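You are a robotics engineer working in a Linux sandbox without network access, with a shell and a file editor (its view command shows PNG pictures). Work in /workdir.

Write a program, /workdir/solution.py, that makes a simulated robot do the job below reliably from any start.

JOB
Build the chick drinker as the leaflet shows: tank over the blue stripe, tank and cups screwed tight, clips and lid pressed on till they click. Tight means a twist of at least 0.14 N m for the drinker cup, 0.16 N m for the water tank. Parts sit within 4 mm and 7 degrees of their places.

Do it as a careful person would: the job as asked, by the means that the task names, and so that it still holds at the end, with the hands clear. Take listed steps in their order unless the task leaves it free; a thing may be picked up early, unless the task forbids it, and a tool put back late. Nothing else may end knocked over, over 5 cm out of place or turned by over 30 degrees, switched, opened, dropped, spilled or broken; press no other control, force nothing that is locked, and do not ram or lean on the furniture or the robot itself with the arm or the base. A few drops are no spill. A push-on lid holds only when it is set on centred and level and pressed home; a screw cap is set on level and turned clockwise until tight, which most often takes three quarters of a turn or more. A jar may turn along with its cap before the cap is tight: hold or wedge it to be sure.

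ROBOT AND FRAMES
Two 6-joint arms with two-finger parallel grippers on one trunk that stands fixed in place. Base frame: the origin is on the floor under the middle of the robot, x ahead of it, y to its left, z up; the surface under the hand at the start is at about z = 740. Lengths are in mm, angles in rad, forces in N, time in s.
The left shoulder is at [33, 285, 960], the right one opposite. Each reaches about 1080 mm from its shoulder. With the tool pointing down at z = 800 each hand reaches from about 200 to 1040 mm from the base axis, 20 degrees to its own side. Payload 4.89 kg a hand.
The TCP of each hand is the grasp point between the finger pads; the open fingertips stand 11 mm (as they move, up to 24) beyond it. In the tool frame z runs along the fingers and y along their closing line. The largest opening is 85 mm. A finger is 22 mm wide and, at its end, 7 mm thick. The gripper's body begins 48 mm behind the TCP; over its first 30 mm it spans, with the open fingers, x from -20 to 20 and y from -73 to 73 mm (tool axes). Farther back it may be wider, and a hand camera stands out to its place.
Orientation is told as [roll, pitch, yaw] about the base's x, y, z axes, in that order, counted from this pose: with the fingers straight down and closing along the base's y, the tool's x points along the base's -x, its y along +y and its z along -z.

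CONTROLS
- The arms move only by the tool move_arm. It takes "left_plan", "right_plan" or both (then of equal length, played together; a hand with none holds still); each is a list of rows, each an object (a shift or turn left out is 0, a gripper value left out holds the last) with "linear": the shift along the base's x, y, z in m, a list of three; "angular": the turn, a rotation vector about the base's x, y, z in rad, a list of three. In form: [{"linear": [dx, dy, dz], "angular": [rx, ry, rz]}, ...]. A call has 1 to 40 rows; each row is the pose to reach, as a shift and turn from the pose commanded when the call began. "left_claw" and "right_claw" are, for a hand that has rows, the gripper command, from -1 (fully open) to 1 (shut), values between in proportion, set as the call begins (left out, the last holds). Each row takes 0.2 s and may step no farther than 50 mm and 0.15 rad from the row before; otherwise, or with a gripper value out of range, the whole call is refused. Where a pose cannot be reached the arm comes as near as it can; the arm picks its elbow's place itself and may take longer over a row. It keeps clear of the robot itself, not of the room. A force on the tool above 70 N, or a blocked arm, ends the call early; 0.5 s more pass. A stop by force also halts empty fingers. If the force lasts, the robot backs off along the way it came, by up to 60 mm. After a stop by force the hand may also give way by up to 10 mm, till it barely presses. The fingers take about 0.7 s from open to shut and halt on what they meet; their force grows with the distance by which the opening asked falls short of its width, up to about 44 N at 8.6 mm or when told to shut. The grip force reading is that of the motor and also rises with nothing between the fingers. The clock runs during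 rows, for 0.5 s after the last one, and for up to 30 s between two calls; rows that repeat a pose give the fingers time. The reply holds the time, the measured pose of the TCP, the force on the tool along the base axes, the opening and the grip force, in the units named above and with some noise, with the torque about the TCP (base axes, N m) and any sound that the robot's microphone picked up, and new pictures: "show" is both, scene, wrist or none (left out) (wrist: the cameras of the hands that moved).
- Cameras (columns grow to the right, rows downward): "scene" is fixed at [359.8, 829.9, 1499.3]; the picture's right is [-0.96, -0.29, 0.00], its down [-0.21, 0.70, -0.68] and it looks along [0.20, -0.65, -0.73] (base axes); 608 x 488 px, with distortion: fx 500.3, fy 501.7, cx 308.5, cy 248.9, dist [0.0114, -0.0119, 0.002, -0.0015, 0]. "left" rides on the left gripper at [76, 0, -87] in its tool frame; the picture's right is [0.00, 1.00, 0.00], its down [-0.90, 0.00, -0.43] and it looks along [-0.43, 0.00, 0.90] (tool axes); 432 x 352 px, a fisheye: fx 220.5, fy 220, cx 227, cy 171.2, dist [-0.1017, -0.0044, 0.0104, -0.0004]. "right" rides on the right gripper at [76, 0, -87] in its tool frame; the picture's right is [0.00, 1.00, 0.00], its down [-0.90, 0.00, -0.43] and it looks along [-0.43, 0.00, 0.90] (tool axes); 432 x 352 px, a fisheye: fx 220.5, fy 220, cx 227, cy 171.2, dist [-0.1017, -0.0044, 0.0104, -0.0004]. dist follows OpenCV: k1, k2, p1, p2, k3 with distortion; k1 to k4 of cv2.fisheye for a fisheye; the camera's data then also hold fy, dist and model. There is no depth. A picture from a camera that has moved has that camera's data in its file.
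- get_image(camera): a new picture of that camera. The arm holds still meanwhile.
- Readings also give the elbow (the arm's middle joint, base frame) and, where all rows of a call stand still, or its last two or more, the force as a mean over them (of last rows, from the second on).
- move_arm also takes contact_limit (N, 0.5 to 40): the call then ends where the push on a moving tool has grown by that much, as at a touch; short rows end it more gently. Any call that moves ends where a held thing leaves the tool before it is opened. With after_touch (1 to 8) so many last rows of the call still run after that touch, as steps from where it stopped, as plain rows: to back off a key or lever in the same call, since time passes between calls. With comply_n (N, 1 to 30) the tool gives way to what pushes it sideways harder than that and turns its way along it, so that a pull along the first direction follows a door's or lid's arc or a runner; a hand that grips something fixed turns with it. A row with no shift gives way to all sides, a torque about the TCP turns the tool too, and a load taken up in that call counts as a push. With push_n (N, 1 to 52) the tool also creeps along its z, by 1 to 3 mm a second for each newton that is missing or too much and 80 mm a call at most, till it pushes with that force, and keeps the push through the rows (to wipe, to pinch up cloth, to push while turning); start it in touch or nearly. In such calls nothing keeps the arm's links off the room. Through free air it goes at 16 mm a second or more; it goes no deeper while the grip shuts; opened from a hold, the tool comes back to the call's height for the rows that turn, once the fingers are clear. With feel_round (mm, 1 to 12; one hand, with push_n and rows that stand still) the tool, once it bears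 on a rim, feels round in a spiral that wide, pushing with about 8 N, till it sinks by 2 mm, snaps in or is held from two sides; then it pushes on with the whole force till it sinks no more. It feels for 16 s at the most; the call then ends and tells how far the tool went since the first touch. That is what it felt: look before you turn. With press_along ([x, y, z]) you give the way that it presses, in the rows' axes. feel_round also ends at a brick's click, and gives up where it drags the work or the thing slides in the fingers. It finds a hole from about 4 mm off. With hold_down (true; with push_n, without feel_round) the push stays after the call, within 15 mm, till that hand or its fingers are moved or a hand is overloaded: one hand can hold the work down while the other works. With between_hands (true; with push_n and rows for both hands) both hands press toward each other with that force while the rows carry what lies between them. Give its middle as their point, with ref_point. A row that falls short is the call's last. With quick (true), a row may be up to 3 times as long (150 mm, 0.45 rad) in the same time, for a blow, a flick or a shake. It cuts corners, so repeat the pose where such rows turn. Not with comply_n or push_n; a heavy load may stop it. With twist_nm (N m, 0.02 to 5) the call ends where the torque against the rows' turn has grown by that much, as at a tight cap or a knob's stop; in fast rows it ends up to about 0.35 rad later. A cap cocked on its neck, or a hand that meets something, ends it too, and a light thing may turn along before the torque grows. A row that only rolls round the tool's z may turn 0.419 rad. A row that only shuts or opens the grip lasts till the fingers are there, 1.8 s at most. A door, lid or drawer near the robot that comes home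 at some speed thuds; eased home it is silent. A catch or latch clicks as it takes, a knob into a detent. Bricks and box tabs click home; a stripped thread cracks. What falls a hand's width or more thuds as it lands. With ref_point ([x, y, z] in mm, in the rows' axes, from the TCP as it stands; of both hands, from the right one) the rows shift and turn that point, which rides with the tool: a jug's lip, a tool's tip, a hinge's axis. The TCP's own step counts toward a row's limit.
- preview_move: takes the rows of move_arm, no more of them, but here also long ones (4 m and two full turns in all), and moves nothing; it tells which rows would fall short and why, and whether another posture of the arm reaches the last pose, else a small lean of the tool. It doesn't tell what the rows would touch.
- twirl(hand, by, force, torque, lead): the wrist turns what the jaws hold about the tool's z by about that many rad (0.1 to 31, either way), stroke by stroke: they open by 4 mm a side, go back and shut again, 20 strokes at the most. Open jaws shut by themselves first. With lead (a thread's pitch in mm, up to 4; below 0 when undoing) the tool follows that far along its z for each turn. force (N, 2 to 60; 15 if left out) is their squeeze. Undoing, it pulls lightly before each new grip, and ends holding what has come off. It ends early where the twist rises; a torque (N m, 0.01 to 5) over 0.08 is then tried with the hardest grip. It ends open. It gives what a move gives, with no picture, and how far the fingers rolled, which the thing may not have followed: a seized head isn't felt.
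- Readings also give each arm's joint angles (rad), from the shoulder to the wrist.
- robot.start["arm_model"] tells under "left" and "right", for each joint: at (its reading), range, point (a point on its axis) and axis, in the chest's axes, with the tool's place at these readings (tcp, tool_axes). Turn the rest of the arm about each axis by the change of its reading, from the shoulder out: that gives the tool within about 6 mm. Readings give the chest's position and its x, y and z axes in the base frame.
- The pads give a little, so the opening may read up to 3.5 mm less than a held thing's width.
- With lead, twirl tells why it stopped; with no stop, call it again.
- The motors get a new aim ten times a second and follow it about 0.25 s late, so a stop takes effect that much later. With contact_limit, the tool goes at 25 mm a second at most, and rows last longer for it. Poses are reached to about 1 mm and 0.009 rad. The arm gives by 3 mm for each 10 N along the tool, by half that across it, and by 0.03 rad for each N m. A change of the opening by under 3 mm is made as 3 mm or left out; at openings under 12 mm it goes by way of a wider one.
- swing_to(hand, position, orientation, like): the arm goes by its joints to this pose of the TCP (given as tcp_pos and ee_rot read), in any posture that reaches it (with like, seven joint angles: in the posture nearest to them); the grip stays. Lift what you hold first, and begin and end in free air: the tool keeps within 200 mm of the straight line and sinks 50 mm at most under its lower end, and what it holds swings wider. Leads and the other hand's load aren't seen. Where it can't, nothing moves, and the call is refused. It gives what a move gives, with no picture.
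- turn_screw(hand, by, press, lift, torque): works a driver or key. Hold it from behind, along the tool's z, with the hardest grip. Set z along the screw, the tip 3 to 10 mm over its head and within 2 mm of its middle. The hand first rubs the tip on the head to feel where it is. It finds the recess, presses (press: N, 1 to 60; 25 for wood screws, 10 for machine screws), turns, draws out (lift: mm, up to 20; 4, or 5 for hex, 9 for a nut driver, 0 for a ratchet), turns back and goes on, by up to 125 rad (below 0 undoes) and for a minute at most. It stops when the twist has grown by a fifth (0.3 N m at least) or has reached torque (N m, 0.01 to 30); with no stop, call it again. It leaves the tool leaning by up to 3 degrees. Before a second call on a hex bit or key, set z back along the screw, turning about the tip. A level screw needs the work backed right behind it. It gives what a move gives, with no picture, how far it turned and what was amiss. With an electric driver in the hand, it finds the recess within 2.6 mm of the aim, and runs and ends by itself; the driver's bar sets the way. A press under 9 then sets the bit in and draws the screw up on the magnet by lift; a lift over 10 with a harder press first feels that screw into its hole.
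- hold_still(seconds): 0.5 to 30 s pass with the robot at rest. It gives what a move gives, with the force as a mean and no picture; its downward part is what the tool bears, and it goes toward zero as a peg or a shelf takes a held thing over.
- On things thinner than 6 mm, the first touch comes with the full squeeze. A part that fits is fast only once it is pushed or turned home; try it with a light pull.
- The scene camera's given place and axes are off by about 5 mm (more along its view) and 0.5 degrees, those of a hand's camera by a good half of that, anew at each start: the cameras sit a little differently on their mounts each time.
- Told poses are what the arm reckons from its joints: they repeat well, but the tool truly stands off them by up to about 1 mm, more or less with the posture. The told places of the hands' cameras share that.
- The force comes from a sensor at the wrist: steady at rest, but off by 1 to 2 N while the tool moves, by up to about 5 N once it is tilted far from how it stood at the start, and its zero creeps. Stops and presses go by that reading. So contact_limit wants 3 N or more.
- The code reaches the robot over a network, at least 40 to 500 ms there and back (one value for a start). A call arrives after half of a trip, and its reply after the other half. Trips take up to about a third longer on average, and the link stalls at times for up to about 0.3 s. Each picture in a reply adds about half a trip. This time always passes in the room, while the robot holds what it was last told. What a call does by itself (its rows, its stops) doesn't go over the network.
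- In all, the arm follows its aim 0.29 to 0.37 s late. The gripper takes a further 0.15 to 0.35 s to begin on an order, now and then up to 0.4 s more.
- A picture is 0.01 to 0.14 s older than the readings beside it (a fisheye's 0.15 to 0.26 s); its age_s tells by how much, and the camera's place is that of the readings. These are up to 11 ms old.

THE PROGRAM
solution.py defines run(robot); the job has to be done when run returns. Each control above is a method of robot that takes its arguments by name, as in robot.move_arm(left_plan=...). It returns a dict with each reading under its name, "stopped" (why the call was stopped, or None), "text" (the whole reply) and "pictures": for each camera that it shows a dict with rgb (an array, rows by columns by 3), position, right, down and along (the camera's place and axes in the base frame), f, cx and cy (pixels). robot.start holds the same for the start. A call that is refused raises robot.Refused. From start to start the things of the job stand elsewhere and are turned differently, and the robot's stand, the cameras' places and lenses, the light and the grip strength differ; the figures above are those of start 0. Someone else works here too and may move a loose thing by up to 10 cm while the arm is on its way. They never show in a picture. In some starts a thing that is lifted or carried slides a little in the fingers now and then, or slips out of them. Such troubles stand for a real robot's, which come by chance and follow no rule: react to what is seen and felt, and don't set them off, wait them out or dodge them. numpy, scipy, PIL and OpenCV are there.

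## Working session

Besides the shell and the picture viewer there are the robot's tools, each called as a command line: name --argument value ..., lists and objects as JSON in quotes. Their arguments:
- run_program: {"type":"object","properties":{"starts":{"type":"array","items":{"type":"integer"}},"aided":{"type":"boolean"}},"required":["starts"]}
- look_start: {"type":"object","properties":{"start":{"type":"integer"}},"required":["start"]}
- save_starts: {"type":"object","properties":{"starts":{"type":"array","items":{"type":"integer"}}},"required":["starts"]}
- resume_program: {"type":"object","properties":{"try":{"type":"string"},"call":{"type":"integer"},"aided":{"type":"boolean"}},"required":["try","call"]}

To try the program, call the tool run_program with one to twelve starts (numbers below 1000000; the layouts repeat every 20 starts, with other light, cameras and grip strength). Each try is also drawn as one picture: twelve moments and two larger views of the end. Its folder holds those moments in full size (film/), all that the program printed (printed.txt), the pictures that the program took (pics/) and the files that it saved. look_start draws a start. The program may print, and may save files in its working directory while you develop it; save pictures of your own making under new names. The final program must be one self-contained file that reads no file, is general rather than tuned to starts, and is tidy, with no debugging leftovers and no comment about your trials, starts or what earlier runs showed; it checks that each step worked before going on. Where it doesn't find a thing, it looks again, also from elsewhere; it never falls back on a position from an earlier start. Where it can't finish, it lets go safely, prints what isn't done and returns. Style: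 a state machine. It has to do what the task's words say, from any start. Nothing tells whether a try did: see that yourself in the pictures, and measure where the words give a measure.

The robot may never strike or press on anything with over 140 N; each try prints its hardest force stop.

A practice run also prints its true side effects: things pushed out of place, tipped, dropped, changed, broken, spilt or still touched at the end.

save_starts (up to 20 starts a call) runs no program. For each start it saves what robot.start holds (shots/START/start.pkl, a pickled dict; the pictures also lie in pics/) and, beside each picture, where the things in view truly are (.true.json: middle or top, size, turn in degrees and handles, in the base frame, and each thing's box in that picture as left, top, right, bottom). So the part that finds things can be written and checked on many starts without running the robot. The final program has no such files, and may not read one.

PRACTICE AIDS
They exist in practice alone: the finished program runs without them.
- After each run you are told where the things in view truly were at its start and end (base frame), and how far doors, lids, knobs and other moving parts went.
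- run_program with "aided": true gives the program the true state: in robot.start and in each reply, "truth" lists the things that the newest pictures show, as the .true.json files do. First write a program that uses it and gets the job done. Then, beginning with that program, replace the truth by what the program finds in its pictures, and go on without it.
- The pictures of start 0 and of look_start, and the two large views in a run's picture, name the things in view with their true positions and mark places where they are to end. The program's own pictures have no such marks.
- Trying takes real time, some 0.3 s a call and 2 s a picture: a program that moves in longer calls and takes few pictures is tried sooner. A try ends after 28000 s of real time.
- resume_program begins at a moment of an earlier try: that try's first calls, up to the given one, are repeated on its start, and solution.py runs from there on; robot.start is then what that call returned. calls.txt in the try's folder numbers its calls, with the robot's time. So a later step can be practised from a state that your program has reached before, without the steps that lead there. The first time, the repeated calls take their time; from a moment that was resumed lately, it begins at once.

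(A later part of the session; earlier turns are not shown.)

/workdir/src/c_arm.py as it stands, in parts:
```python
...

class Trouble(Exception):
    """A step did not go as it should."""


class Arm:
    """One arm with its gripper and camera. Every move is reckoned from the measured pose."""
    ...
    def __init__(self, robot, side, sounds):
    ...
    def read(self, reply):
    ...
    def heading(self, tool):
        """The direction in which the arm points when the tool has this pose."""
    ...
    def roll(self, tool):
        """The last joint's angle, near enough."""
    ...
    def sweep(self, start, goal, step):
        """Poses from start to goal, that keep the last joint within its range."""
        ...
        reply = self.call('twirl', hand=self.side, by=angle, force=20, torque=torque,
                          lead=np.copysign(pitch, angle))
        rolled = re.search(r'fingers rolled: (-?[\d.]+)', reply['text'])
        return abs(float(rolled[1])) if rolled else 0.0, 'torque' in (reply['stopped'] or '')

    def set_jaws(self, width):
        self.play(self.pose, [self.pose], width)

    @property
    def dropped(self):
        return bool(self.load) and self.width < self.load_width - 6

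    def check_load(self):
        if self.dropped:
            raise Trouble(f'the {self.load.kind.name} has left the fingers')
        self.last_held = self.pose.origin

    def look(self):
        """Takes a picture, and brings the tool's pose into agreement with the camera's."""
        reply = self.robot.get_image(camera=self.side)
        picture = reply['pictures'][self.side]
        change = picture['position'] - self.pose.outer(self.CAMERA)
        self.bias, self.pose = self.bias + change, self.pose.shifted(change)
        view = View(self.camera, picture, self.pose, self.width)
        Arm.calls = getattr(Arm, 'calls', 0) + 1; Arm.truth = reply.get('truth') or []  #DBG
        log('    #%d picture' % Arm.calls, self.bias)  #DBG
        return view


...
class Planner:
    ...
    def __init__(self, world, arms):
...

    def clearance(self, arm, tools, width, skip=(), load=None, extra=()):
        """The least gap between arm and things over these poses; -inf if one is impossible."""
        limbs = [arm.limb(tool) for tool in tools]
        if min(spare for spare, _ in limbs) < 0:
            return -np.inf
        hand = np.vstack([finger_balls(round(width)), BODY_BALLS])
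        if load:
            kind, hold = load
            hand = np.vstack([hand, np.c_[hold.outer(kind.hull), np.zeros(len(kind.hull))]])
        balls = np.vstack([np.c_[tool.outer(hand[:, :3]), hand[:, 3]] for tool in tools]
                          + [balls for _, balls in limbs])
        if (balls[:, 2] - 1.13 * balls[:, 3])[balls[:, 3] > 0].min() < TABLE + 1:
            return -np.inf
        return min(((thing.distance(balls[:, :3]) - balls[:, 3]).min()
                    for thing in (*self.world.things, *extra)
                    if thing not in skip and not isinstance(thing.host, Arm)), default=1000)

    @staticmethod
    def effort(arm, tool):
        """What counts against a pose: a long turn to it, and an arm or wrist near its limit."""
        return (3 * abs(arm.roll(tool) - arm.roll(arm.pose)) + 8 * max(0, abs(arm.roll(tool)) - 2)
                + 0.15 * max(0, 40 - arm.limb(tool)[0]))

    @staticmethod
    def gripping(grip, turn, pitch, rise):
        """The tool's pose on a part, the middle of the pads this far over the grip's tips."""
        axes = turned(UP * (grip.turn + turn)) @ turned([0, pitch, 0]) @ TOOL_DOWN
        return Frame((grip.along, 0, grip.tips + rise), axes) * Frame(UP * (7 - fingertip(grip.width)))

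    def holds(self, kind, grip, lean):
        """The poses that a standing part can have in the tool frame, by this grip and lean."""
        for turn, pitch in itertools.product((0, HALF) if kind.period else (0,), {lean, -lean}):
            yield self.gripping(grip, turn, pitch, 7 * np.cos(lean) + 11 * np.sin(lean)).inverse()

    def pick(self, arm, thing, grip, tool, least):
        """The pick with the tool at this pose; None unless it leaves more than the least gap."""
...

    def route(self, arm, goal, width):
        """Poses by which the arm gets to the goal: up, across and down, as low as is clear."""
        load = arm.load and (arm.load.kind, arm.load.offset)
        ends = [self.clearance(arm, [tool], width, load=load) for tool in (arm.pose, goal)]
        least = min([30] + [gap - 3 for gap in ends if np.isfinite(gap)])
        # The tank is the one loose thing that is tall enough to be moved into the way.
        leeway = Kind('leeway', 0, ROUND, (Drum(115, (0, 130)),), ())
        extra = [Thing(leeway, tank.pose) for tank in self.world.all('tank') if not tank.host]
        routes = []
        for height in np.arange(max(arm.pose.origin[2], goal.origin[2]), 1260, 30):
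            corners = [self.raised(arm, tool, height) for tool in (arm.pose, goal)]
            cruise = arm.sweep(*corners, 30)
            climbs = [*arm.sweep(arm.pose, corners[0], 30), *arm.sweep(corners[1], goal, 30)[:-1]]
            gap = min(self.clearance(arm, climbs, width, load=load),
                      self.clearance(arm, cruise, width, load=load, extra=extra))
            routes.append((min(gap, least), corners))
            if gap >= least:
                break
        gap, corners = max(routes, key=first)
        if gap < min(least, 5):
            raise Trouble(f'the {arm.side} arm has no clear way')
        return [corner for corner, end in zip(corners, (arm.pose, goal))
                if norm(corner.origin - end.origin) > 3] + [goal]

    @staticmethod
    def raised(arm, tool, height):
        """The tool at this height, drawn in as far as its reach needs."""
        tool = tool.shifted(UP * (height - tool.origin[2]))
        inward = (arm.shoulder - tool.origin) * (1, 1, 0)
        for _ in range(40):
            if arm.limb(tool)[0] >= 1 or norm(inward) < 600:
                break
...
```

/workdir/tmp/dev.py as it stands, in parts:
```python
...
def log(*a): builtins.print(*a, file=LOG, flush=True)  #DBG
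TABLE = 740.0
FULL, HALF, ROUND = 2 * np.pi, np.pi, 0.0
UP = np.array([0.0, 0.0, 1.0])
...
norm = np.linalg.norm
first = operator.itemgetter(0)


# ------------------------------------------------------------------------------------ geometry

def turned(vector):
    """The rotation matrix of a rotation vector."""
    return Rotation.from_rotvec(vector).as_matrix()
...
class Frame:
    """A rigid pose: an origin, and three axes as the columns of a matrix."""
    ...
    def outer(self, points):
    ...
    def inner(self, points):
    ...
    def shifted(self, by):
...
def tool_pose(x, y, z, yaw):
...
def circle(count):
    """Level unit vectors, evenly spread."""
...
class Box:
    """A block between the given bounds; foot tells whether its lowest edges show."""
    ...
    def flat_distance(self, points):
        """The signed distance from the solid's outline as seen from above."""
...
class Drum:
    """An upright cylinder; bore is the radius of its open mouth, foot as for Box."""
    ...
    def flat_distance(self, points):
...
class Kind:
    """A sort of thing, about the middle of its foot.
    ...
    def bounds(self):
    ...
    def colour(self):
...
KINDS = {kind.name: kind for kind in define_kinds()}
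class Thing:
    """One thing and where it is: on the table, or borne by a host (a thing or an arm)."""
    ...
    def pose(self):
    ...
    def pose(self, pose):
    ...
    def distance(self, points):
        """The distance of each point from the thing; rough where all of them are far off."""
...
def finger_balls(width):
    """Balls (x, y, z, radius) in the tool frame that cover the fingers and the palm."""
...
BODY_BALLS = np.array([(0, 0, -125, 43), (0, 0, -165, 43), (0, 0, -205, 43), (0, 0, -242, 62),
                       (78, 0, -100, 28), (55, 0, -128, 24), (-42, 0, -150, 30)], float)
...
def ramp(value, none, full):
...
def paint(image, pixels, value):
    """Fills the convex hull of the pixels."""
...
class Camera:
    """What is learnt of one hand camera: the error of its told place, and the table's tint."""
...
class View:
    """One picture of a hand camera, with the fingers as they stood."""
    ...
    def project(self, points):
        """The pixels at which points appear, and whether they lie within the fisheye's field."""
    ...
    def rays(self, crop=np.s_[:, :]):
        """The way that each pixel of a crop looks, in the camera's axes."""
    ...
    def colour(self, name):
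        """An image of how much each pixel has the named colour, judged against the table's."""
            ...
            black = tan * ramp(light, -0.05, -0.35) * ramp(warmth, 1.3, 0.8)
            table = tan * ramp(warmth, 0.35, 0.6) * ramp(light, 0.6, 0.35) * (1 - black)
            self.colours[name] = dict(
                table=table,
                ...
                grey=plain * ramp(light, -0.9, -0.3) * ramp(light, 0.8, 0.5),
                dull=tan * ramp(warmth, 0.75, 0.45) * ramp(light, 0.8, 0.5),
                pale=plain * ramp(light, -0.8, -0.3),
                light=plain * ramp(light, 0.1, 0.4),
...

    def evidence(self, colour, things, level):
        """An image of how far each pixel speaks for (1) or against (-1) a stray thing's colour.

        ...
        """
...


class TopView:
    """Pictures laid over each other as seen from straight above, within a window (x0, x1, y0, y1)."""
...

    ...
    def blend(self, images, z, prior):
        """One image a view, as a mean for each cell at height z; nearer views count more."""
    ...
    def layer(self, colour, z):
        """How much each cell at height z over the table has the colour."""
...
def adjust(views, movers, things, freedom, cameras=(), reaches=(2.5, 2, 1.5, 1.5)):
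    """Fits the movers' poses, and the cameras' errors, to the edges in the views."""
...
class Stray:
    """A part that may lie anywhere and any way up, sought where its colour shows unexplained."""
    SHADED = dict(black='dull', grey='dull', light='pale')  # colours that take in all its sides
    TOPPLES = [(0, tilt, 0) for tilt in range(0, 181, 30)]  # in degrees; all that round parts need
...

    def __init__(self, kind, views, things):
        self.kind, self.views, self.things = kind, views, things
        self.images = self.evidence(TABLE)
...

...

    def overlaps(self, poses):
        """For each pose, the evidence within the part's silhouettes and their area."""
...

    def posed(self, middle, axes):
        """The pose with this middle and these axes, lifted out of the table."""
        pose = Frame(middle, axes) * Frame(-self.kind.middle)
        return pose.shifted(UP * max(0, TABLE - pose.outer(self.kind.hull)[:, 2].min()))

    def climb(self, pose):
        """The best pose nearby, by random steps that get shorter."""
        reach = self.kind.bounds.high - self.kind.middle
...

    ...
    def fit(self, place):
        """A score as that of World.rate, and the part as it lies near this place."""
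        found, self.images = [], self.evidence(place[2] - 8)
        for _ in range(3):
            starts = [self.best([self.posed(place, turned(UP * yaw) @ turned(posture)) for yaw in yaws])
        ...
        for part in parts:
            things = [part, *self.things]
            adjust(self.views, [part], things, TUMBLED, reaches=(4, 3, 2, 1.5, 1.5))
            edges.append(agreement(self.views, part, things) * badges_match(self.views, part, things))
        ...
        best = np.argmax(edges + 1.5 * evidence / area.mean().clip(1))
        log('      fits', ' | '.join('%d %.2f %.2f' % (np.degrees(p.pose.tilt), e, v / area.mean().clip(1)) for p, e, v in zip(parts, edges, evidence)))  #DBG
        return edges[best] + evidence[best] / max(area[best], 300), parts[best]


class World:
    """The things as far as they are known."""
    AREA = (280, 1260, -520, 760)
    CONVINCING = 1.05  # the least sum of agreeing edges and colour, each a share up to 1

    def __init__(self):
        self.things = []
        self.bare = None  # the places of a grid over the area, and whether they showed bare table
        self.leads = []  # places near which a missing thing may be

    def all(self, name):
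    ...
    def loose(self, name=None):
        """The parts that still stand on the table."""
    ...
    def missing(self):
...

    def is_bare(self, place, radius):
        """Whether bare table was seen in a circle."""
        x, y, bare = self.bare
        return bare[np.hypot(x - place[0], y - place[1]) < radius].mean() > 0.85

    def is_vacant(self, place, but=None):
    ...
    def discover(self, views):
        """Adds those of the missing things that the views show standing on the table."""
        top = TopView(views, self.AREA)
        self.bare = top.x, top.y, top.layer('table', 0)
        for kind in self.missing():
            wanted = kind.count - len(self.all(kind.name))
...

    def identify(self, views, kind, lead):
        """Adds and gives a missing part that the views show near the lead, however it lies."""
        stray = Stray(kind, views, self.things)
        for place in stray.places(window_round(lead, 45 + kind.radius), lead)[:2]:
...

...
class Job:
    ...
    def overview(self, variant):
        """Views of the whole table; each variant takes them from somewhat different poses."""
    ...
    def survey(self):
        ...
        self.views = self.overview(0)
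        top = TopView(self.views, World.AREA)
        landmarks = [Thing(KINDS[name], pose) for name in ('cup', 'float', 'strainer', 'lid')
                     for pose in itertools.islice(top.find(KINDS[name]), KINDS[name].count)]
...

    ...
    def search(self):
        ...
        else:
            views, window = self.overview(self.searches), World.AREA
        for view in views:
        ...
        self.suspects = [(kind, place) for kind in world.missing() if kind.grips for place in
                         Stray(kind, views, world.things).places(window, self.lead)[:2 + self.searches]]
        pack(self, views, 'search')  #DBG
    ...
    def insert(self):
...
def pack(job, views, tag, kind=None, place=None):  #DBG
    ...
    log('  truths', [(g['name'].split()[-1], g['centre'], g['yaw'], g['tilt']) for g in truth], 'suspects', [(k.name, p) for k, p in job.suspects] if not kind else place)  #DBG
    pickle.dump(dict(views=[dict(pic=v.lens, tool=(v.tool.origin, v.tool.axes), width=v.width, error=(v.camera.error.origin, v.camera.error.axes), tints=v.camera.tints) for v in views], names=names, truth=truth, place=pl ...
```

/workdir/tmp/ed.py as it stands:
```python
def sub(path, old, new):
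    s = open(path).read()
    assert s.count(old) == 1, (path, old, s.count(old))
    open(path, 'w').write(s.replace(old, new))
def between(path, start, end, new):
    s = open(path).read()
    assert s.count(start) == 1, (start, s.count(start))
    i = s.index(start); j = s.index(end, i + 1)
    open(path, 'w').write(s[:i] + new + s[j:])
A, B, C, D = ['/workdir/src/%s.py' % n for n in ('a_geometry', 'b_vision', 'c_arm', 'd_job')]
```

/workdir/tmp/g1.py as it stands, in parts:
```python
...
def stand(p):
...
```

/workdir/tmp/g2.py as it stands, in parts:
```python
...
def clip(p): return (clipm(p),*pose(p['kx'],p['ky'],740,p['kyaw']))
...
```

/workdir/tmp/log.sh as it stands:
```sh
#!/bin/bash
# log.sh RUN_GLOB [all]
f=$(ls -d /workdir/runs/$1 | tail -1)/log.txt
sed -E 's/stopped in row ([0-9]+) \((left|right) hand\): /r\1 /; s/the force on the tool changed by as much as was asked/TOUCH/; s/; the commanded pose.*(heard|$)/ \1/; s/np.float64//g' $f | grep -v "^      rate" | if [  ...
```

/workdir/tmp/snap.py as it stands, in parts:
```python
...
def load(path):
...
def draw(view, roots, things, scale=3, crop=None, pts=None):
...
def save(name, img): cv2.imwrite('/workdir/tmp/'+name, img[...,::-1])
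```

```bash
cd /workdir; tmp/log.sh 020_start7 | grep -v "fits" | cut -c1-260 | sed -n '22,130p'
```

```text
  truth pipe<835.4 79.5 796.0 y-1.571 t0.000> off [ 0.42 -0.49  0.  ] yaw -90.0 tilt 0
  confirm 1.67 colour 0.93 [ 0.62 -0.48  0.  ]
PLAN pipe
  pick left clip<781.5 362.7 740.0 y2.824 t0.000> Grip(width=45, tips=5, along=0.0, turn=0.0) <781.5 362.7 766.0 y-0.317 t-0.000> score 36.4 spot None
APPROACH clip
  truth clip<781.8 362.5 740.0 y2.804 t0.000> off [ 0.84 -0.52  0.5 ] yaw 161.0 tilt 0
PLAN clip
  pick left clip<781.8 362.5 740.0 y2.804 t0.000> Grip(width=45, tips=5, along=0.0, turn=0.0) <781.8 362.5 766.0 y-0.338 t-0.000> score 37.7 spot None
GRASP clip
ALIGN clip
INJECT clip <772.4 386.5 837.0 y-0.619 t-0.977>
TROUBLE the clip has left the fingers
RECOVER clip
  dropped clip<765.1 406.5 822.7 y2.516 t0.975> last held [772.56 386.04 837.6 ]
PLAN clip
SEARCH clip
TROUBLE the left arm has no clear way
RECOVER clip
PLAN clip
SEARCH clip
      places [((0.6594411409825608), array([653.54, 650.16, 883.13])), ((0.6368993040851996), array([846.21, 686.9 , 835.5 ])), ((0.6333047297379621), array([1050.06,  549.73,  845.37])), ((0.47543101455762643), array([368.22, 402.36, 884.85])), ((0.3972690656
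  truths [('clip', [739.0, 338.0, 749.0], 77.0, 180)] suspects [('clip', array([653.54, 650.16, 883.13])), ('clip', array([846.21, 686.9 , 835.5 ])), ('clip', array([1050.06,  549.73,  845.37])), ('clip', array([368.22, 402.36, 884.85]))]
INSPECT clip
  truths [('clip', [739.0, 338.0, 749.0], 77.0, 180)] suspects [653.54 650.16 883.13]
      places [((0.04768342034775651), array([587.48, 636.6 , 888.  ])), ((-0.07426974220377558), array([687.48, 716.6 , 888.  ]))]
  identified 1.66 clip<622.2 605.9 977.5 y-1.728 t0.939> [620.3  598.45 983.06]
INSPECT clip
PLAN clip
  pick left clip<959.9 60.5 740.0 y2.649 t0.000> Grip(width=45, tips=5, along=0.0, turn=0.0) <956.8 62.2 768.1 y-0.493 t-0.250> score -8.5 spot <770.0 300.0 740.0 y1.571 t0.000>
APPROACH clip
  truth clip<961.0 61.2 740.0 y2.657 t0.000> off [ 0.04 -0.78  0.5 ] yaw -28.0 tilt 0
PLAN clip
  pick left clip<961.0 61.2 740.0 y2.657 t0.000> Grip(width=45, tips=5, along=0.0, turn=0.0) <958.0 62.8 768.1 y-0.484 t-0.250> score -4.1 spot <770.0 300.0 740.0 y2.618 t0.000>
GRASP clip
SET_DOWN clip
  held 0.51 [-0.   -0.   -0.58] 73
  truth clip<770.3 300.2 800.4 y2.612 t0.002> off [ 0.33  0.25 -0.1 ] yaw -30.0 tilt 0
PLAN clip
  pick left clip<769.7 299.8 740.0 y2.613 t0.000> Grip(width=45, tips=5, along=0.0, turn=0.0) <769.7 299.8 766.0 y-0.529 t-0.000> score 37.8 spot None
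APPROACH clip
  truth clip<769.7 299.3 740.0 y2.590 t0.000> off [ 0.73 -0.69  0.5 ] yaw -30.0 tilt 0
PLAN clip
  pick left clip<769.7 299.3 740.0 y2.590 t0.000> Grip(width=45, tips=5, along=0.0, turn=0.0) <769.7 299.3 766.0 y-0.551 t-0.000> score 37.8 spot None
GRASP clip
ALIGN clip
  held 0.54 [-0.    0.   -2.87] 67
  stand 0.82 <834.9 79.3 740.0 y-1.571 t0.000> [-0.59 -0.22  0.  ]
  truth stand<834.9 79.3 740.0 y-1.571 t0.000> off [-0.13 -0.71  0.  ] yaw -90.0 tilt 0
  truth clip<836.0 118.7 862.6 y1.570 t0.010> off [-0.07 -1.22  0.08] yaw -90.0 tilt 1
INSERT clip
  short 13.0 aside [ -0.54  -0.53 -14.08]
  short 0.3 aside [-0.24  0.87 -1.38]
PRESS clip
RELEASE clip
PLAN clip
  pick left clip<622.2 605.9 977.5 y-1.728 t0.939> Grip(width=45, tips=5, along=0.0, turn=0.0) <617.1 590.9 998.1 y-1.728 t-0.429> score 9.4 spot <620.0 600.0 740.3 y-0.524 t0.000>
APPROACH clip
  truth clip<622.2 605.9 977.5 y-1.728 t0.939> off [-118.7   260.45  234.06] yaw 77.0 tilt 180
PLAN clip
SEARCH clip
      places [((0.7835559325444728), array([668.59, 733.2 , 864.68])), ((0.6769683820428973), array([804.63, 773.54, 877.33])), ((0.6243506226449274), array([899.61, 731.78, 881.29])), ((0.5390932511072464), array([979.57, 685.21, 841.99])), ((0.53391750804634
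  truths [('clip', [739.0, 338.0, 749.0], 77.0, 180)] suspects [('clip', array([668.59, 733.2 , 864.68])), ('clip', array([804.63, 773.54, 877.33])), ('clip', array([899.61, 731.78, 881.29]))]
INSPECT clip
  truths [('clip', [739.0, 338.0, 749.0], 77.0, 180)] suspects [668.59 733.2  864.68]
      places [((0.35518237660536844), array([610.17, 683.46, 866.24])), ((0.3549596812323775), array([641.64, 672.21, 888.  ]))]
  identified 1.65 clip<640.8 665.9 963.0 y1.594 t0.761> [641.11 659.38 969.91]
INSPECT clip
PLAN clip
  pick left clip<640.8 665.9 963.0 y1.594 t0.761> Grip(width=45, tips=5, along=0.0, turn=0.0) <641.6 652.6 984.8 y-1.548 t-0.369> score 16.9 spot <650.0 600.0 740.4 y2.094 t0.000>
APPROACH clip
  truth clip<640.8 665.9 963.0 y1.594 t0.761> off [-97.89 321.38 220.91] yaw 77.0 tilt 180
PLAN clip
SEARCH clip
      places [((0.6694851522093377), array([816.57, 837.56, 885.27])), ((0.6351244847234748), array([886.35, 829.41, 876.71])), ((0.5097395139357571), array([1014.59,  724.73,  816.61])), ((0.3944161806061919), array([ 890.83, 1051.5 ,  882.05])), ((0.25540949
  truths [('clip', [739.0, 338.0, 749.0], 77.0, 180)] suspects [('clip', array([816.57, 837.56, 885.27])), ('clip', array([886.35, 829.41, 876.71])), ('clip', array([1014.59,  724.73,  816.61]))]
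INSPECT clip
  truths [('clip', [739.0, 338.0, 749.0], 77.0, 180)] suspects [816.57 837.56 885.27]
      places [((0.5504740714779431), array([879.43, 822.75, 885.14])), ((-0.04021269003485145), array([881.75, 799.  , 848.  ]))]
  identified 1.52 clip<916.9 800.3 992.3 y1.514 t0.334> [ 914.94  797.87 1001.24]
INSPECT clip
PLAN clip
  pick left clip<916.9 800.3 992.3 y1.514 t0.334> Grip(width=45, tips=5, along=0.0, turn=0.0) <911.5 791.7 1016.7 y-1.628 t-0.446> score 10.8 spot <800.0 600.0 740.0 y1.571 t0.000>
APPROACH clip
  truth clip<916.9 800.3 992.3 y1.514 t0.334> off [175.94 459.87 252.24] yaw 77.0 tilt 180
PLAN clip
  pick left clip<916.9 800.3 992.3 y1.514 t0.334> Grip(width=45, tips=5, along=0.0, turn=0.0) <911.5 791.7 1016.7 y-1.628 t-0.446> score 10.8 spot <800.0 600.0 740.0 y1.571 t0.000>
GRASP clip
TROUBLE the jaws did not shut on the clip
RECOVER clip
PLAN clip
SEARCH clip
      places [((0.5376227011099259), array([1201.83,  576.06,  832.99])), ((0.5338880204235241), array([1134.15,  753.26,  763.26])), ((0.35970083757350424), array([910.78, 751.3 , 876.63])), ((0.18530461368181145), array([1038.97,  744.74,  795.78])), ((0.131
  truths [('clip', [739.0, 338.0, 749.0], 77.0, 180)] suspects [('clip', array([1201.83,  576.06,  832.99])), ('clip', array([1134.15,  753.26,  763.26])), ('clip', array([910.78, 751.3 , 876.63]))]
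INSPECT clip
  truths [('clip', [739.0, 338.0, 749.0], 77.0, 180)] suspects [1201.83  576.06  832.99]
      places [((0.08806552689397137), array([1242.02,  547.5 ,  758.  ])), ((0.0697665191580284), array([1259.1 ,  548.75,  748.  ])), ((0.057077703854631553), array([1226.39,  545.  ,  768.  ])), ((0.04510651206910295), array([1209.27,  544.5 ,  778.  ])), ((
  identified 0.58 clip<1261.1 561.1 766.1 y3.105 t-1.057> [1252.8   561.25  761.39]
  identified 0.33 clip<1241.8 542.6 763.7 y0.137 t-1.038> [1249.97  543.6   758.91]
INSPECT clip
  truths [('clip', [739.0, 338.0, 749.0], 77.0, 180)] suspects [1134.15  753.26  763.26]
      places [((0.7775024237332189), array([1120.59,  733.56,  751.64])), ((0.5325202320680807), array([1096.26,  816.53,  762.  ])), ((0.10719996785361559), array([1101.84,  718.45,  778.  ])), ((0.03110360331439556), array([1094.16,  708.98,  788.  ])), ((-0
  identified 0.86 clip<1072.1 758.3 740.0 y-1.811 t0.000> [1072.12  758.35  749.5 ]
INSPECT clip
PLAN clip
FINISH clip
```

```bash
cd /workdir; ls runs/020_start7/*.pkl runs/020_start4/*.pkl | grep -E "search|inspect" | tr '\n' ' '; cat > tmp/packs.py <<'E'
from snap import *
import glob
def load_pack(p):
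    d = pickle.load(open(p, 'rb'))
    views = []
    for v in d['views']:
        cam = Camera(); cam.error = Frame(*v['error']); cam.tints = list(v['tints'])
        views.append(View(cam, v['pic'], Frame(*v['tool']), v['width']))
    things = [Thing(KINDS[n], Frame(o, a)) for n, o, a in d['things']]
    return views, things, d
if __name__ == '__main__':
    rows = []
    for name in sys.argv[1:]:
        views, things, d = load_pack(glob.glob('/workdir/runs/' + name)[0])
        st = Stray(KINDS[d['names'][0]], views, things)
        print(len(views), d['truth'] and [(g['centre'], g['tilt']) for g in d['truth']])
        pts = np.array([g['centre'] for g in d['truth']], float).reshape(-1, 3)
        if len(views) > 3:
            idx = np.argsort([norm(v.pose.origin - pts[0]) for v in views])[:3]
        else: idx = range(len(views))
        a = [draw(views[i], [], things, 1, pts=pts + (0, 0, 30)) for i in idx]
        b = [np.dstack([(127 + 127 * st.images[i]).astype(np.uint8)] * 3) for i in idx]
        rows += [np.hstack(a), np.hstack(b)]
    save('c.png', np.vstack(rows))
E
f=$(ls runs/020_start7/search*.pkl | head -1); python3 tmp/packs.py ${f#runs/}
```

```text
runs/020_start4/inspect112.pkl runs/020_start4/inspect119.pkl runs/020_start4/inspect126.pkl runs/020_start4/inspect173.pkl runs/020_start4/inspect180.pkl runs/020_start4/search105.pkl runs/020_start4/search164.pkl runs/020_start7/inspect113.pkl runs/020_start7/inspect172.pkl runs/020_start7/inspect189.pkl runs/020_start7/inspect213.pkl runs/020_start7/inspect220.pkl runs/020_start7/search105.pkl runs/020_start7/search165.pkl runs/020_start7/search182.pkl runs/020_start7/search205.pkl 10 [([739.0, 338.0, 749.0], 180)]
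```

View /workdir/tmp/c.png

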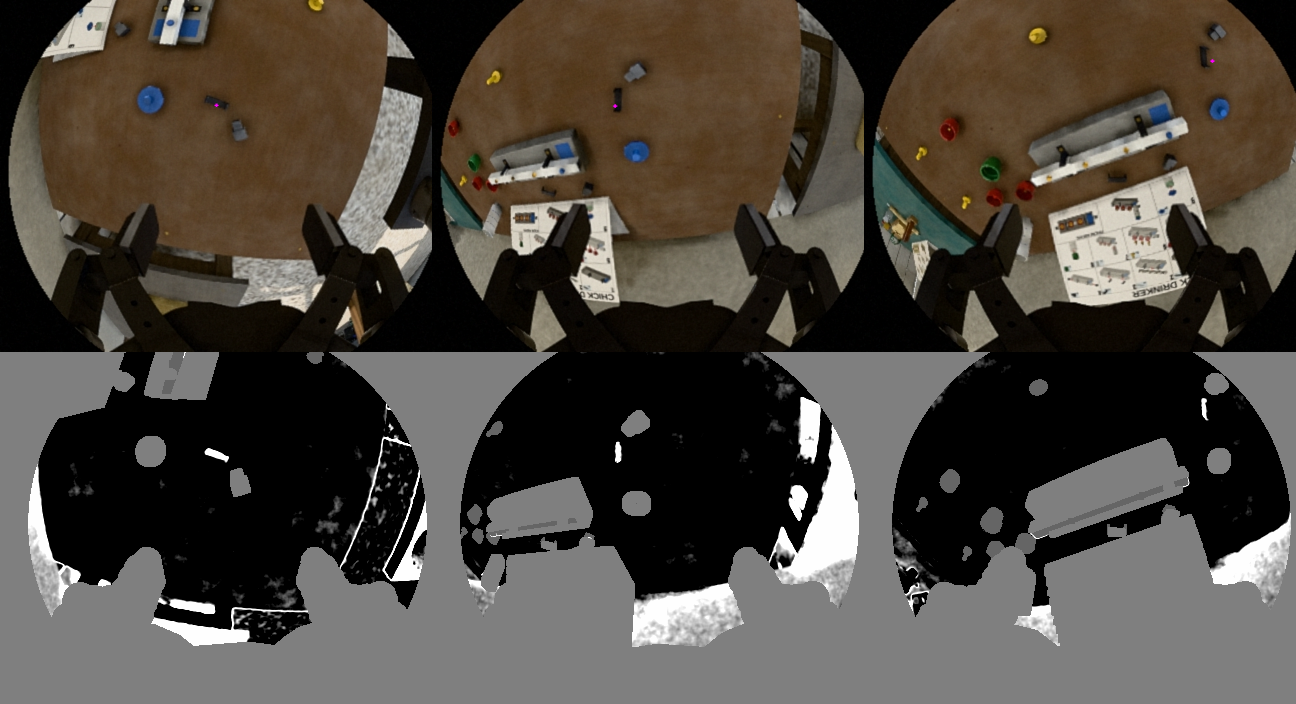

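```bash
cd /workdir; cat > tmp/t_table.py <<'E'
from snap import *
import glob
rows = []
paths = sorted(glob.glob('/workdir/runs/*/views.pkl'))
seen = {}
for p in paths: seen[p.split('_start')[1].split('/')[0]] = p
for s, p in list(seen.items())[:12]:
    cams = [Camera(), Camera()]
    try: vs = [View(cams[r], pic, Frame(o, a), w) for r, pic, o, a, w in pickle.load(open(p, 'rb'))][:10]
    except Exception as e: print(p, e); continue
    top = TopView(vs, (100, 1400, -800, 900))
    lay = top.layer('table', 0)
    m = (cv2.GaussianBlur(lay, (0, 0), 2) > 0.6).astype(np.uint8)
    m = cv2.morphologyEx(m, cv2.MORPH_OPEN, np.ones((15, 15)))
    lab, n = ndimage.label(m); big = lab == np.argmax(np.bincount(lab.flat)[1:]) + 1
    pts = np.c_[top.x[big], top.y[big]].astype(np.float32)
    print(s, pts.min(0), pts.max(0))
    img = np.dstack([lay * 255] * 3).astype(np.uint8).copy()
    hull = cv2.convexHull(np.argwhere(big)[:, ::-1].astype(np.int32))
    cv2.polylines(img, [hull], True, (255, 0, 0), 3)
    rows.append(cv2.resize(img, None, fx=0.45, fy=0.45, interpolation=cv2.INTER_AREA))
while len(rows) % 4: rows.append(0*rows[0])
save('c.png', np.vstack([np.hstack(rows[i:i+4]) for i in range(0, len(rows), 4)]))
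E
python3 tmp/t_table.py
```

```text
12 [ 367.5 -425. ] [1262.5  875. ]
/workdir/runs/014_start15/views.pkl too many values to unpack (expected 5)
/workdir/runs/014_start18/views.pkl too many values to unpack (expected 5)
2 [ 215.  -527.5] [1135.   777.5]
4 [ 367.5 -422.5] [1262.5  882.5]
7 [ 365. -570.] [1262.5  730. ]
0 [ 270. -475.] [1162.5  830. ]
1 [ 265. -480.] [1172.5  830. ]
3 [ 267.5 -425. ] [1172.5  877.5]
```

View /workdir/tmp/c.png

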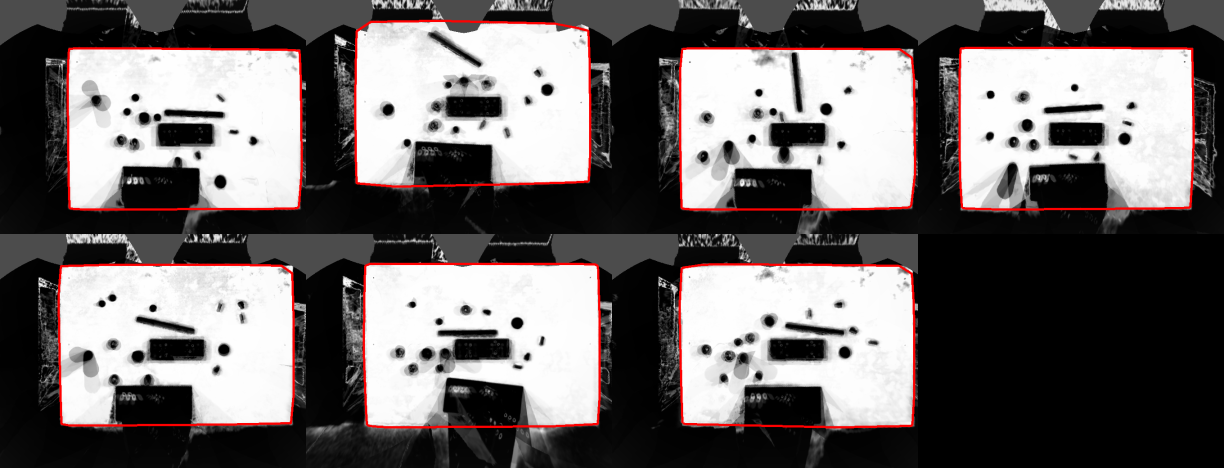

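```bash
cd /workdir; cat > tmp/t_crop.py <<'E'
from packs import *
rows = []
for name in sys.argv[2:]:
    views, things, d = load_pack(glob.glob('/workdir/runs/' + name)[0])
    c = min((np.array(g['centre']) for g in d['truth']), key=lambda c: norm(c - d['place']))
    row = []
    for v in views:
        p = v.project(c)[0].astype(int); x0 = int(np.clip(p[0]-40, 0, 432-80)); y0 = int(np.clip(p[1]-40, 0, 352-80))
        ims = [(255*(v.lens['rgb']/255)**0.6).astype(np.uint8)] + [np.dstack([(255*v.colour(n)).astype(np.uint8)]*3) for n in sys.argv[1].split(',')]
        row += [cv2.resize(im[y0:y0+80, x0:x0+80], None, fx=2, fy=2, interpolation=cv2.INTER_CUBIC) for im in ims]
    rows.append(np.hstack(row))
save('c.png', np.vstack(rows))
E
python3 tmp/t_crop.py dull,black 020_start4/inspect173.pkl 020_start4/inspect180.pkl
```

```text
(no output)
```

View /workdir/tmp/c.png

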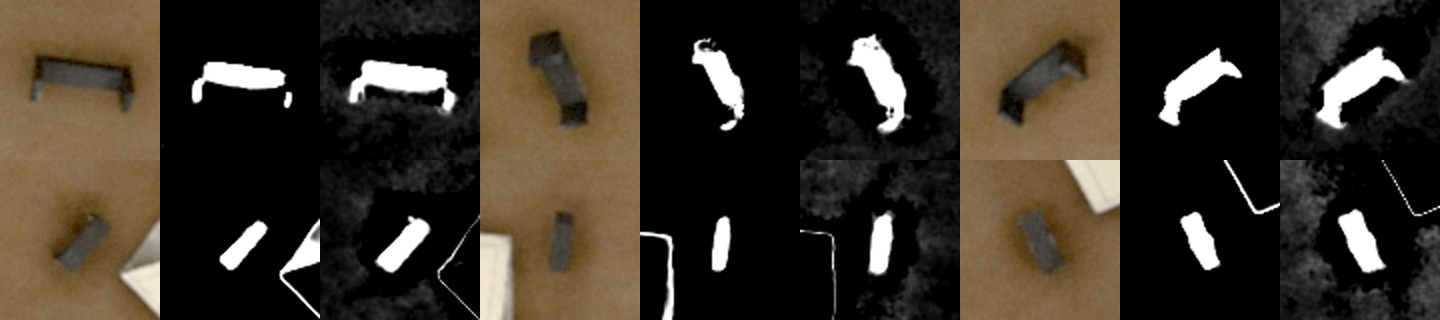

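```bash
cd /workdir; tmp/log.sh 020_start4 all | grep -B8 -A3 "no clear way" | cut -c1-150 | sed -n '1,14p;30,45p'; tmp/log.sh 020_start7 all | grep -B8 -A3 "no clear way" | cut -c1-150 | sed -n '1,14p'
```

```text
    #75 190s l <974.5 351.5 769.8 y-0.080 t-0.124> w27.6 F [ 0.2  0.2 -0.1] T [-0.01  0.03  0.01] {'contact_limit': 8} 
    #76 192s l <974.4 351.5 769.6 y-0.080 t-0.124> w0.0 F [0.4 0.7 0.4] T [-0.07  0.06  0.01]  
    #77 194s l <974.4 351.5 769.6 y-0.080 t-0.124> w28.0 F [0.5 0.2 0. ] T [-0.02  0.07  0.02]  
TROUBLE the jaws did not shut on the clip
RECOVER clip
    #78 196s l <974.5 351.5 837.8 y-0.082 t-0.124> w28.0 F [ 0.1  0.5 -0.3] T [-0.09 -0.01 -0.01]  
PLAN clip
SEARCH clip
TROUBLE the left arm has no clear way
RECOVER clip
    #79 198s l <974.4 351.5 905.2 y-0.080 t-0.124> w28.0 F [ 0.3  0.3 -0.2] T [-0.05  0.02  0.  ]  
PLAN clip
--
  truths [('clip', [657.0, 139.0, 749.0], 125.0, 180), ('clip', [1041.0, 346.0, 749.0], -94.0, 0)] suspects [1007.81  356.54  885.88]
    #182 451s l <889.6 346.0 1082.2 y2.676 t-0.000> w85.2 F [0.4 0.3 0.1] T [-0.03  0.02 -0.01]  
PLAN clip
  pick left clip<1040.5 345.9 740.0 y-1.644 t0.000> Grip(width=14, tips=5, along=0.0, turn=1.5707963267948966) <1034.3 346.3 771.0 y-0.073 t-0.380> sc
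APPROACH clip
TROUBLE the left arm has no clear way
RECOVER clip
    #183 453s l <858.0 349.4 1140.4 y2.676 t-0.000> w85.2 F [ 0.4  0.5 -0.1] T [-0.06  0.03  0.  ]  
PLAN clip
  pick left clip<1040.5 345.9 740.0 y-1.644 t0.000> Grip(width=14, tips=5, along=0.0, turn=1.5707963267948966) <1034.3 346.3 771.0 y-0.073 t-0.380> sc
APPROACH clip
TROUBLE the left arm has no clear way
RECOVER clip
    #184 454s l <857.8 349.3 1140.1 y2.676 t-0.002> w85.2 F [0.9 0.3 0.3] T [-0.04  0.09  0.  ]  
PLAN clip
  pick left clip<1040.5 345.9 740.0 y-1.644 t0.000> Grip(width=14, tips=5, along=0.0, turn=1.5707963267948966) <1034.3 346.3 771.0 y-0.073 t-0.380> sc
APPROACH clip
    #76 181s l <772.5 386.0 837.5 y-0.625 t-0.975> w58.8 F [-0.9 -0.8  2.1] T [-0.13 -0.11 -0.22]  
    #77 183s l <772.5 386.0 837.6 y-0.625 t-0.975> w0.0 F [-0.7 -0.4  2.4] T [-0.19 -0.11 -0.18]  
TROUBLE the clip has left the fingers
RECOVER clip
  dropped clip<765.1 406.5 822.7 y2.516 t0.975> last held [772.56 386.04 837.6 ]
    #78 185s l <772.5 385.9 905.7 y-0.623 t-0.974> w0.0 F [-0.9 -0.3  1.3] T [-0.08 -0.08 -0.19]  
PLAN clip
SEARCH clip
TROUBLE the left arm has no clear way
RECOVER clip
    #79 187s l <772.4 385.9 973.0 y-0.623 t-0.974> w0.0 F [-0.8 -0.6  1.4] T [-0.07 -0.08 -0.19]  
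PLAN clip
```

```bash
cd /workdir; python3 - <<'E'
import sys; sys.path.insert(0,'tmp')
from ed import *
# vision: table mask, support
sub(B, """            table = tan * ramp(warmth, 0.35, 0.6) * ramp(light, 0.6, 0.35) * (1 - black)
""", """            dull = tan * ramp(warmth, 0.75, 0.45) * ramp(light, 0.8, 0.5)
            table = tan * ramp(warmth, 0.35, 0.6) * ramp(light, 0.6, 0.35) * (1 - black)
""")
sub(B, """                dull=tan * ramp(warmth, 0.75, 0.45) * ramp(light, 0.8, 0.5),
""", """                dull=dull,
                dark=np.maximum(dull, black),
""")
sub(B, "dict(black='dull', grey='dull', light='pale')", "dict(black='dark', grey='dull', light='pale')")
between(B, "    def evidence(self, colour, things, level):", "class TopView", '''    def evidence(self, colour, world, level):
        """An image of how far each pixel speaks for (1) or against (-1) a stray thing's colour.

        What lies beyond the table tells nothing, nor do known faces that have this colour. Other
        faces tell little if they reach over the level of the thing, since they may hide it.
        """
        faces, floors = np.zeros(self.image.shape[:2], np.uint8), [-1.0]
        eye, ways = self.pose.origin, self.rays() @ self.pose.axes.T
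        points = eye + ways * (eye[2] - TABLE) / np.maximum(-ways[..., 2:], 1e-3)
        faces[world.table.flat_distance(points) > 0] = 255
        solids = [(thing.pose.outer(solid.hull)[:, 2].max(), thing, solid)
                  for thing in world.things for solid in thing.kind.solids]
        for top, thing, solid in sorted(solids, key=first):
            for points in (solid.hull, solid.hull[solid.hull[:, 2] == solid.high[2]]):
                pixels, within = self.project(thing.pose.outer(points))
                if within.any():
                    paint(faces, pixels, 255 if thing.kind.name == 'leaflet' else len(floors))
                    floors.append(-0.2 if top > level else -1.0)
        image = self.colour(colour)
        alike = np.bincount(faces.flat, image.flat, 256) > 0.3 * np.bincount(faces.flat, None, 256)
        alike[0], alike[255] = False, True
        mute = cv2.dilate(alike[faces].astype(np.uint8), np.ones((5, 5))) > 0
        image = np.maximum(2 * image - 1, np.resize(floors, 256)[faces])
        return (image * self.unmasked * ~mute).astype(np.float32)


''')
between(B, "    def __init__(self, kind, views, things):\n        self.kind, self.views, self.things", "    def overlaps", '''    def __init__(self, kind, views, world):
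        self.kind, self.views, self.world = kind, views, world
        self.images = self.evidence(TABLE)
        self.random = np.random.default_rng(0)
        self.aloft = False  # whether it may lie on something other than the table

    def evidence(self, level):
        colour = self.SHADED.get(self.kind.colour, self.kind.colour)
        return [view.evidence(colour, self.world, level) for view in self.views]

    def over_stand(self, points):
        reach = [stand.kind.bounds.flat_distance(stand.pose.inner(points)) for stand in self.world.all('stand')]
        return np.min(reach, 0) < 30 if reach else np.zeros(points.shape[:-1], bool)

    def places(self, window, lead):
        """The places where its middle may be, the likeliest and nearest to the lead first."""
        top, levels = TopView(self.views, window), np.arange(8, 150, 10)
        scores = np.array([cv2.GaussianBlur(top.blend(self.images, z, -1), (0, 0), 1.6) for z in levels])
        cells = np.array([np.dstack([top.x, top.y, np.full(top.x.shape, TABLE + z)]) for z in levels])
        scores *= (levels < self.kind.bounds.high[2])[:, None, None] | self.over_stand(cells[0])
        for thing in self.world.things:
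            if scores.max() > 0:
                scores[scores > 0] *= thing.distance(cells[scores > 0]) > 0
        blobs, found = ndimage.label(scores > 0.2)[0], []
        for label, box in enumerate(ndimage.find_objects(blobs), 1):
            blob = scores[box] * (blobs[box] == label)
            core = cells[box][blob > 0.8 * blob.max()]
            bulk = min(1, np.count_nonzero(blob) / 40)
            found.append((bulk * blob.max() - norm(core.mean(0) - lead) / 900, core.mean(0)))
        log('      places', ' '.join('%.2f %s' % (v, p.round()) for v, p in sorted(found, key=first, reverse=True)[:4]))  #DBG
        return [place for _, place in sorted(found, key=first, reverse=True)]

''')
between(B, "    def posed(self, middle, axes):", "    def climb", '''    def posed(self, middle, axes):
        """The pose with this middle and these axes, resting on the table unless it is aloft."""
        pose = Frame(middle, axes) * Frame(-self.kind.middle)
        lift = TABLE - pose.outer(self.kind.hull)[:, 2].min()
        return pose if self.aloft and lift < 0 else pose.shifted(UP * lift)

''')
sub(B, """        found, self.images = [], self.evidence(place[2] - 8)
""", """        found, self.images, self.aloft = [], self.evidence(place[2] - 8), self.over_stand(place)
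""")
sub(B, "            things = [part, *self.things]\n            adjust(self.views, [part]", "            things = [part, *self.world.things]\n            adjust(self.views, [part]")
sub(B, "        log('      fits', ' | '.join('%d %.2f %.2f' % (np.degrees(p.pose.tilt), e, v / area.mean().clip(1)) for p, e, v in zip(parts, edges, evidence)))  #DBG\n", "")
sub(B, "    AREA = (280, 1260, -520, 760)\n", "    AREA = (180, 1320, -640, 940)  # where the table may be\n")
sub(B, """        self.bare = None  # the places of a grid over the area, and whether they showed bare table
""", """        self.table = None  # its top, without a narrow border
        self.bare = None  # the places of a grid over it, and whether they showed bare table
""")
sub(B, """    def is_bare(self, place, radius):
        \"\"\"Whether bare table was seen in a circle.\"\"\"
        x, y, bare = self.bare
        return bare[np.hypot(x - place[0], y - place[1]) < radius].mean() > 0.85
""", """    @property
    def window(self):
        return tuple(np.c_[self.table.low, self.table.high][:2].flat)

    def find_table(self, views):
        top = TopView(views, self.AREA)
        bare = ndimage.binary_opening(top.layer('table', 0) > 0.6, np.ones((15, 15)))
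        if not bare.any():
            raise Trouble('the table was not seen')
        patches = ndimage.label(bare)[0]
        table = patches == np.bincount(patches[bare]).argmax()
        x, y = (np.percentile(grid[table], (1.5, 98.5)) for grid in (top.x, top.y))
        self.table, self.bare = Box(x, y, (TABLE - 1, TABLE)), (top.x, top.y, top.layer('table', 0))

    def is_bare(self, place, radius):
        \"\"\"Whether bare table was seen in a circle, well away from its edge.\"\"\"
        x, y, bare = self.bare
        return (self.table.flat_distance(place) < -80
                and bare[np.hypot(x - place[0], y - place[1]) < radius].mean() > 0.85)
""")
sub(B, """        top = TopView(views, self.AREA)
        self.bare = top.x, top.y, top.layer('table', 0)
        for kind in self.missing():""", """        top = TopView(views, self.window)
        for kind in self.missing():""")
sub(B, "stray = Stray(kind, views, self.things)", "stray = Stray(kind, views, self)")
sub(D, "        top = TopView(self.views, World.AREA)\n", "        self.world.find_table(self.views)\n        top = TopView(self.views, self.world.window)\n")
sub(D, "self.overview(self.searches), World.AREA", "self.overview(self.searches), world.window")
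sub(D, "Stray(kind, views, world.things).places", "Stray(kind, views, world).places")
sub(D, "lead=job.lead, things=", "lead=job.lead, table=job.world.window, things=")
sub(C, '''class Trouble(Exception):
    """A step did not go as it should."""


''', '')
sub(A, '''first = operator.itemgetter(0)

''', '''first = operator.itemgetter(0)


class Trouble(Exception):
    """A step did not go as it should."""

''')

# planner: per-pose gaps, routes, failed picks
between(C, "    def clearance(self, arm, tools", "    @staticmethod\n    def effort", '''    def gaps(self, arm, tools, width, skip=(), load=None, extra=()):
        """The gap between arm and things at each of these poses; -inf if one is impossible."""
        limbs = [arm.limb(tool) for tool in tools]
        if min(spare for spare, _ in limbs) < 0:
            return np.full(len(tools), -np.inf)
        hand = np.vstack([finger_balls(round(width)), BODY_BALLS])
        if load:
            kind, hold = load
            hand = np.vstack([hand, np.c_[hold.outer(kind.hull), np.zeros(len(kind.hull))]])
        balls = np.array([np.vstack([np.c_[tool.outer(hand[:, :3]), hand[:, 3]], limb])
                          for tool, (_, limb) in zip(tools, limbs)])
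        middles, radii = balls[..., :3], balls[..., 3]
        if (middles[..., 2] - 1.13 * radii)[radii > 0].min() < TABLE + 1:
            return np.full(len(tools), -np.inf)
        gaps = [(thing.distance(middles) - radii).min(1) for thing in (*self.world.things, *extra)
                if thing not in skip and not isinstance(thing.host, Arm)]
        return np.min([np.full(len(tools), 1000), *gaps], 0)

    def clearance(self, *arguments, **options):
        """The least of the gaps."""
        return self.gaps(*arguments, **options).min()

''')
between(C, "    def route(self, arm, goal, width):", "    @staticmethod\n    def raised", '''    def route(self, arm, goal, width):
        """Poses by which the arm gets to the goal: up, across and down, as low as is clear.

        It may come close to things only near its ends. If need be it crosses nearer to the robot.
        """
        ends, load = (arm.pose, goal), arm.load and (arm.load.kind, arm.load.offset)
        end_gaps = [max(0, self.clearance(arm, [tool], width, load=load)) for tool in ends]
        # The tank is the one loose thing that is tall enough to be moved into the way.
        leeway = Kind('leeway', 0, ROUND, (Drum(115, (0, 130)),), ())
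        tanks = [Thing(leeway, tank.pose) for tank in self.world.loose('tank')]

        def slack(start, end, extra=()):
            tools = arm.sweep(start, end, 30)
            places = np.array([tool.origin for tool in tools])
            needed = [gap - 3 + norm(places - tool.origin, axis=1) / 8 for gap, tool in zip(end_gaps, ends)]
            return (self.gaps(arm, tools, width, load=load, extra=extra) - np.min(needed, 0).clip(None, 30)).min()

        routes = []
        for inward, height in itertools.product((0, 50, 130, 230), np.arange(max(end.origin[2] for end in ends), 1260, 30)):
            corners = [self.raised(arm, tool, height, inward) for tool in ends]
            climbs = min(slack(ends[0], corners[0]), slack(corners[1], ends[1]))
            routes.append((min(climbs, slack(*corners, tanks)) if np.isfinite(climbs) else climbs, corners))
            if routes[-1][0] >= 0:
                break
        least, corners = max(routes, key=first, default=(-np.inf, None))
        log('  route', len(routes), '%.0f' % least, corners) if len(routes) > 12 else 0  #DBG
        if least < -max(3, min(*end_gaps, 30) - 8):
            raise Trouble(f'the {arm.side} arm has no clear way')
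        return [corner for corner, end in zip(corners, ends) if norm(corner.origin - end.origin) > 3] + [goal]

''')
s = open(C).read()
s = s[:s.index("    @staticmethod\n    def raised")] + '''    @staticmethod
    def raised(arm, tool, height, inward=0):
        """The tool at this height, drawn in as far as its reach needs; upright if drawn in more."""
        tool = tool.shifted(UP * (height - tool.origin[2]))
        way = (arm.shoulder - tool.origin) * (1, 1, 0)
        if inward:
            tool = tool_pose(*tool.origin, arm.heading(tool) + arm.roll(tool))
        for _ in range(int(max(norm(way) - 480, 0) / 8)):
            if arm.limb(tool)[0] > inward:
                break
            tool = tool.shifted(8 * way / norm(way))
        return tool
'''
open(C, 'w').write(s)
E
sed -n '/def limb/,/def sweep/p' src/c_arm.py | tail -5
```

```text
        balls = np.c_[[wrist, (wrist + end) / 2, *np.linspace(end, elbow, 7)], [62, 48, 62] + [52] * 6]
        angles = 2.95 - abs(self.roll(tool)), norm(axis) - 0.55
        return min(self.REACH - length, out - 150, 200 * min(angles)), balls

    def sweep(self, start, goal, step):
```

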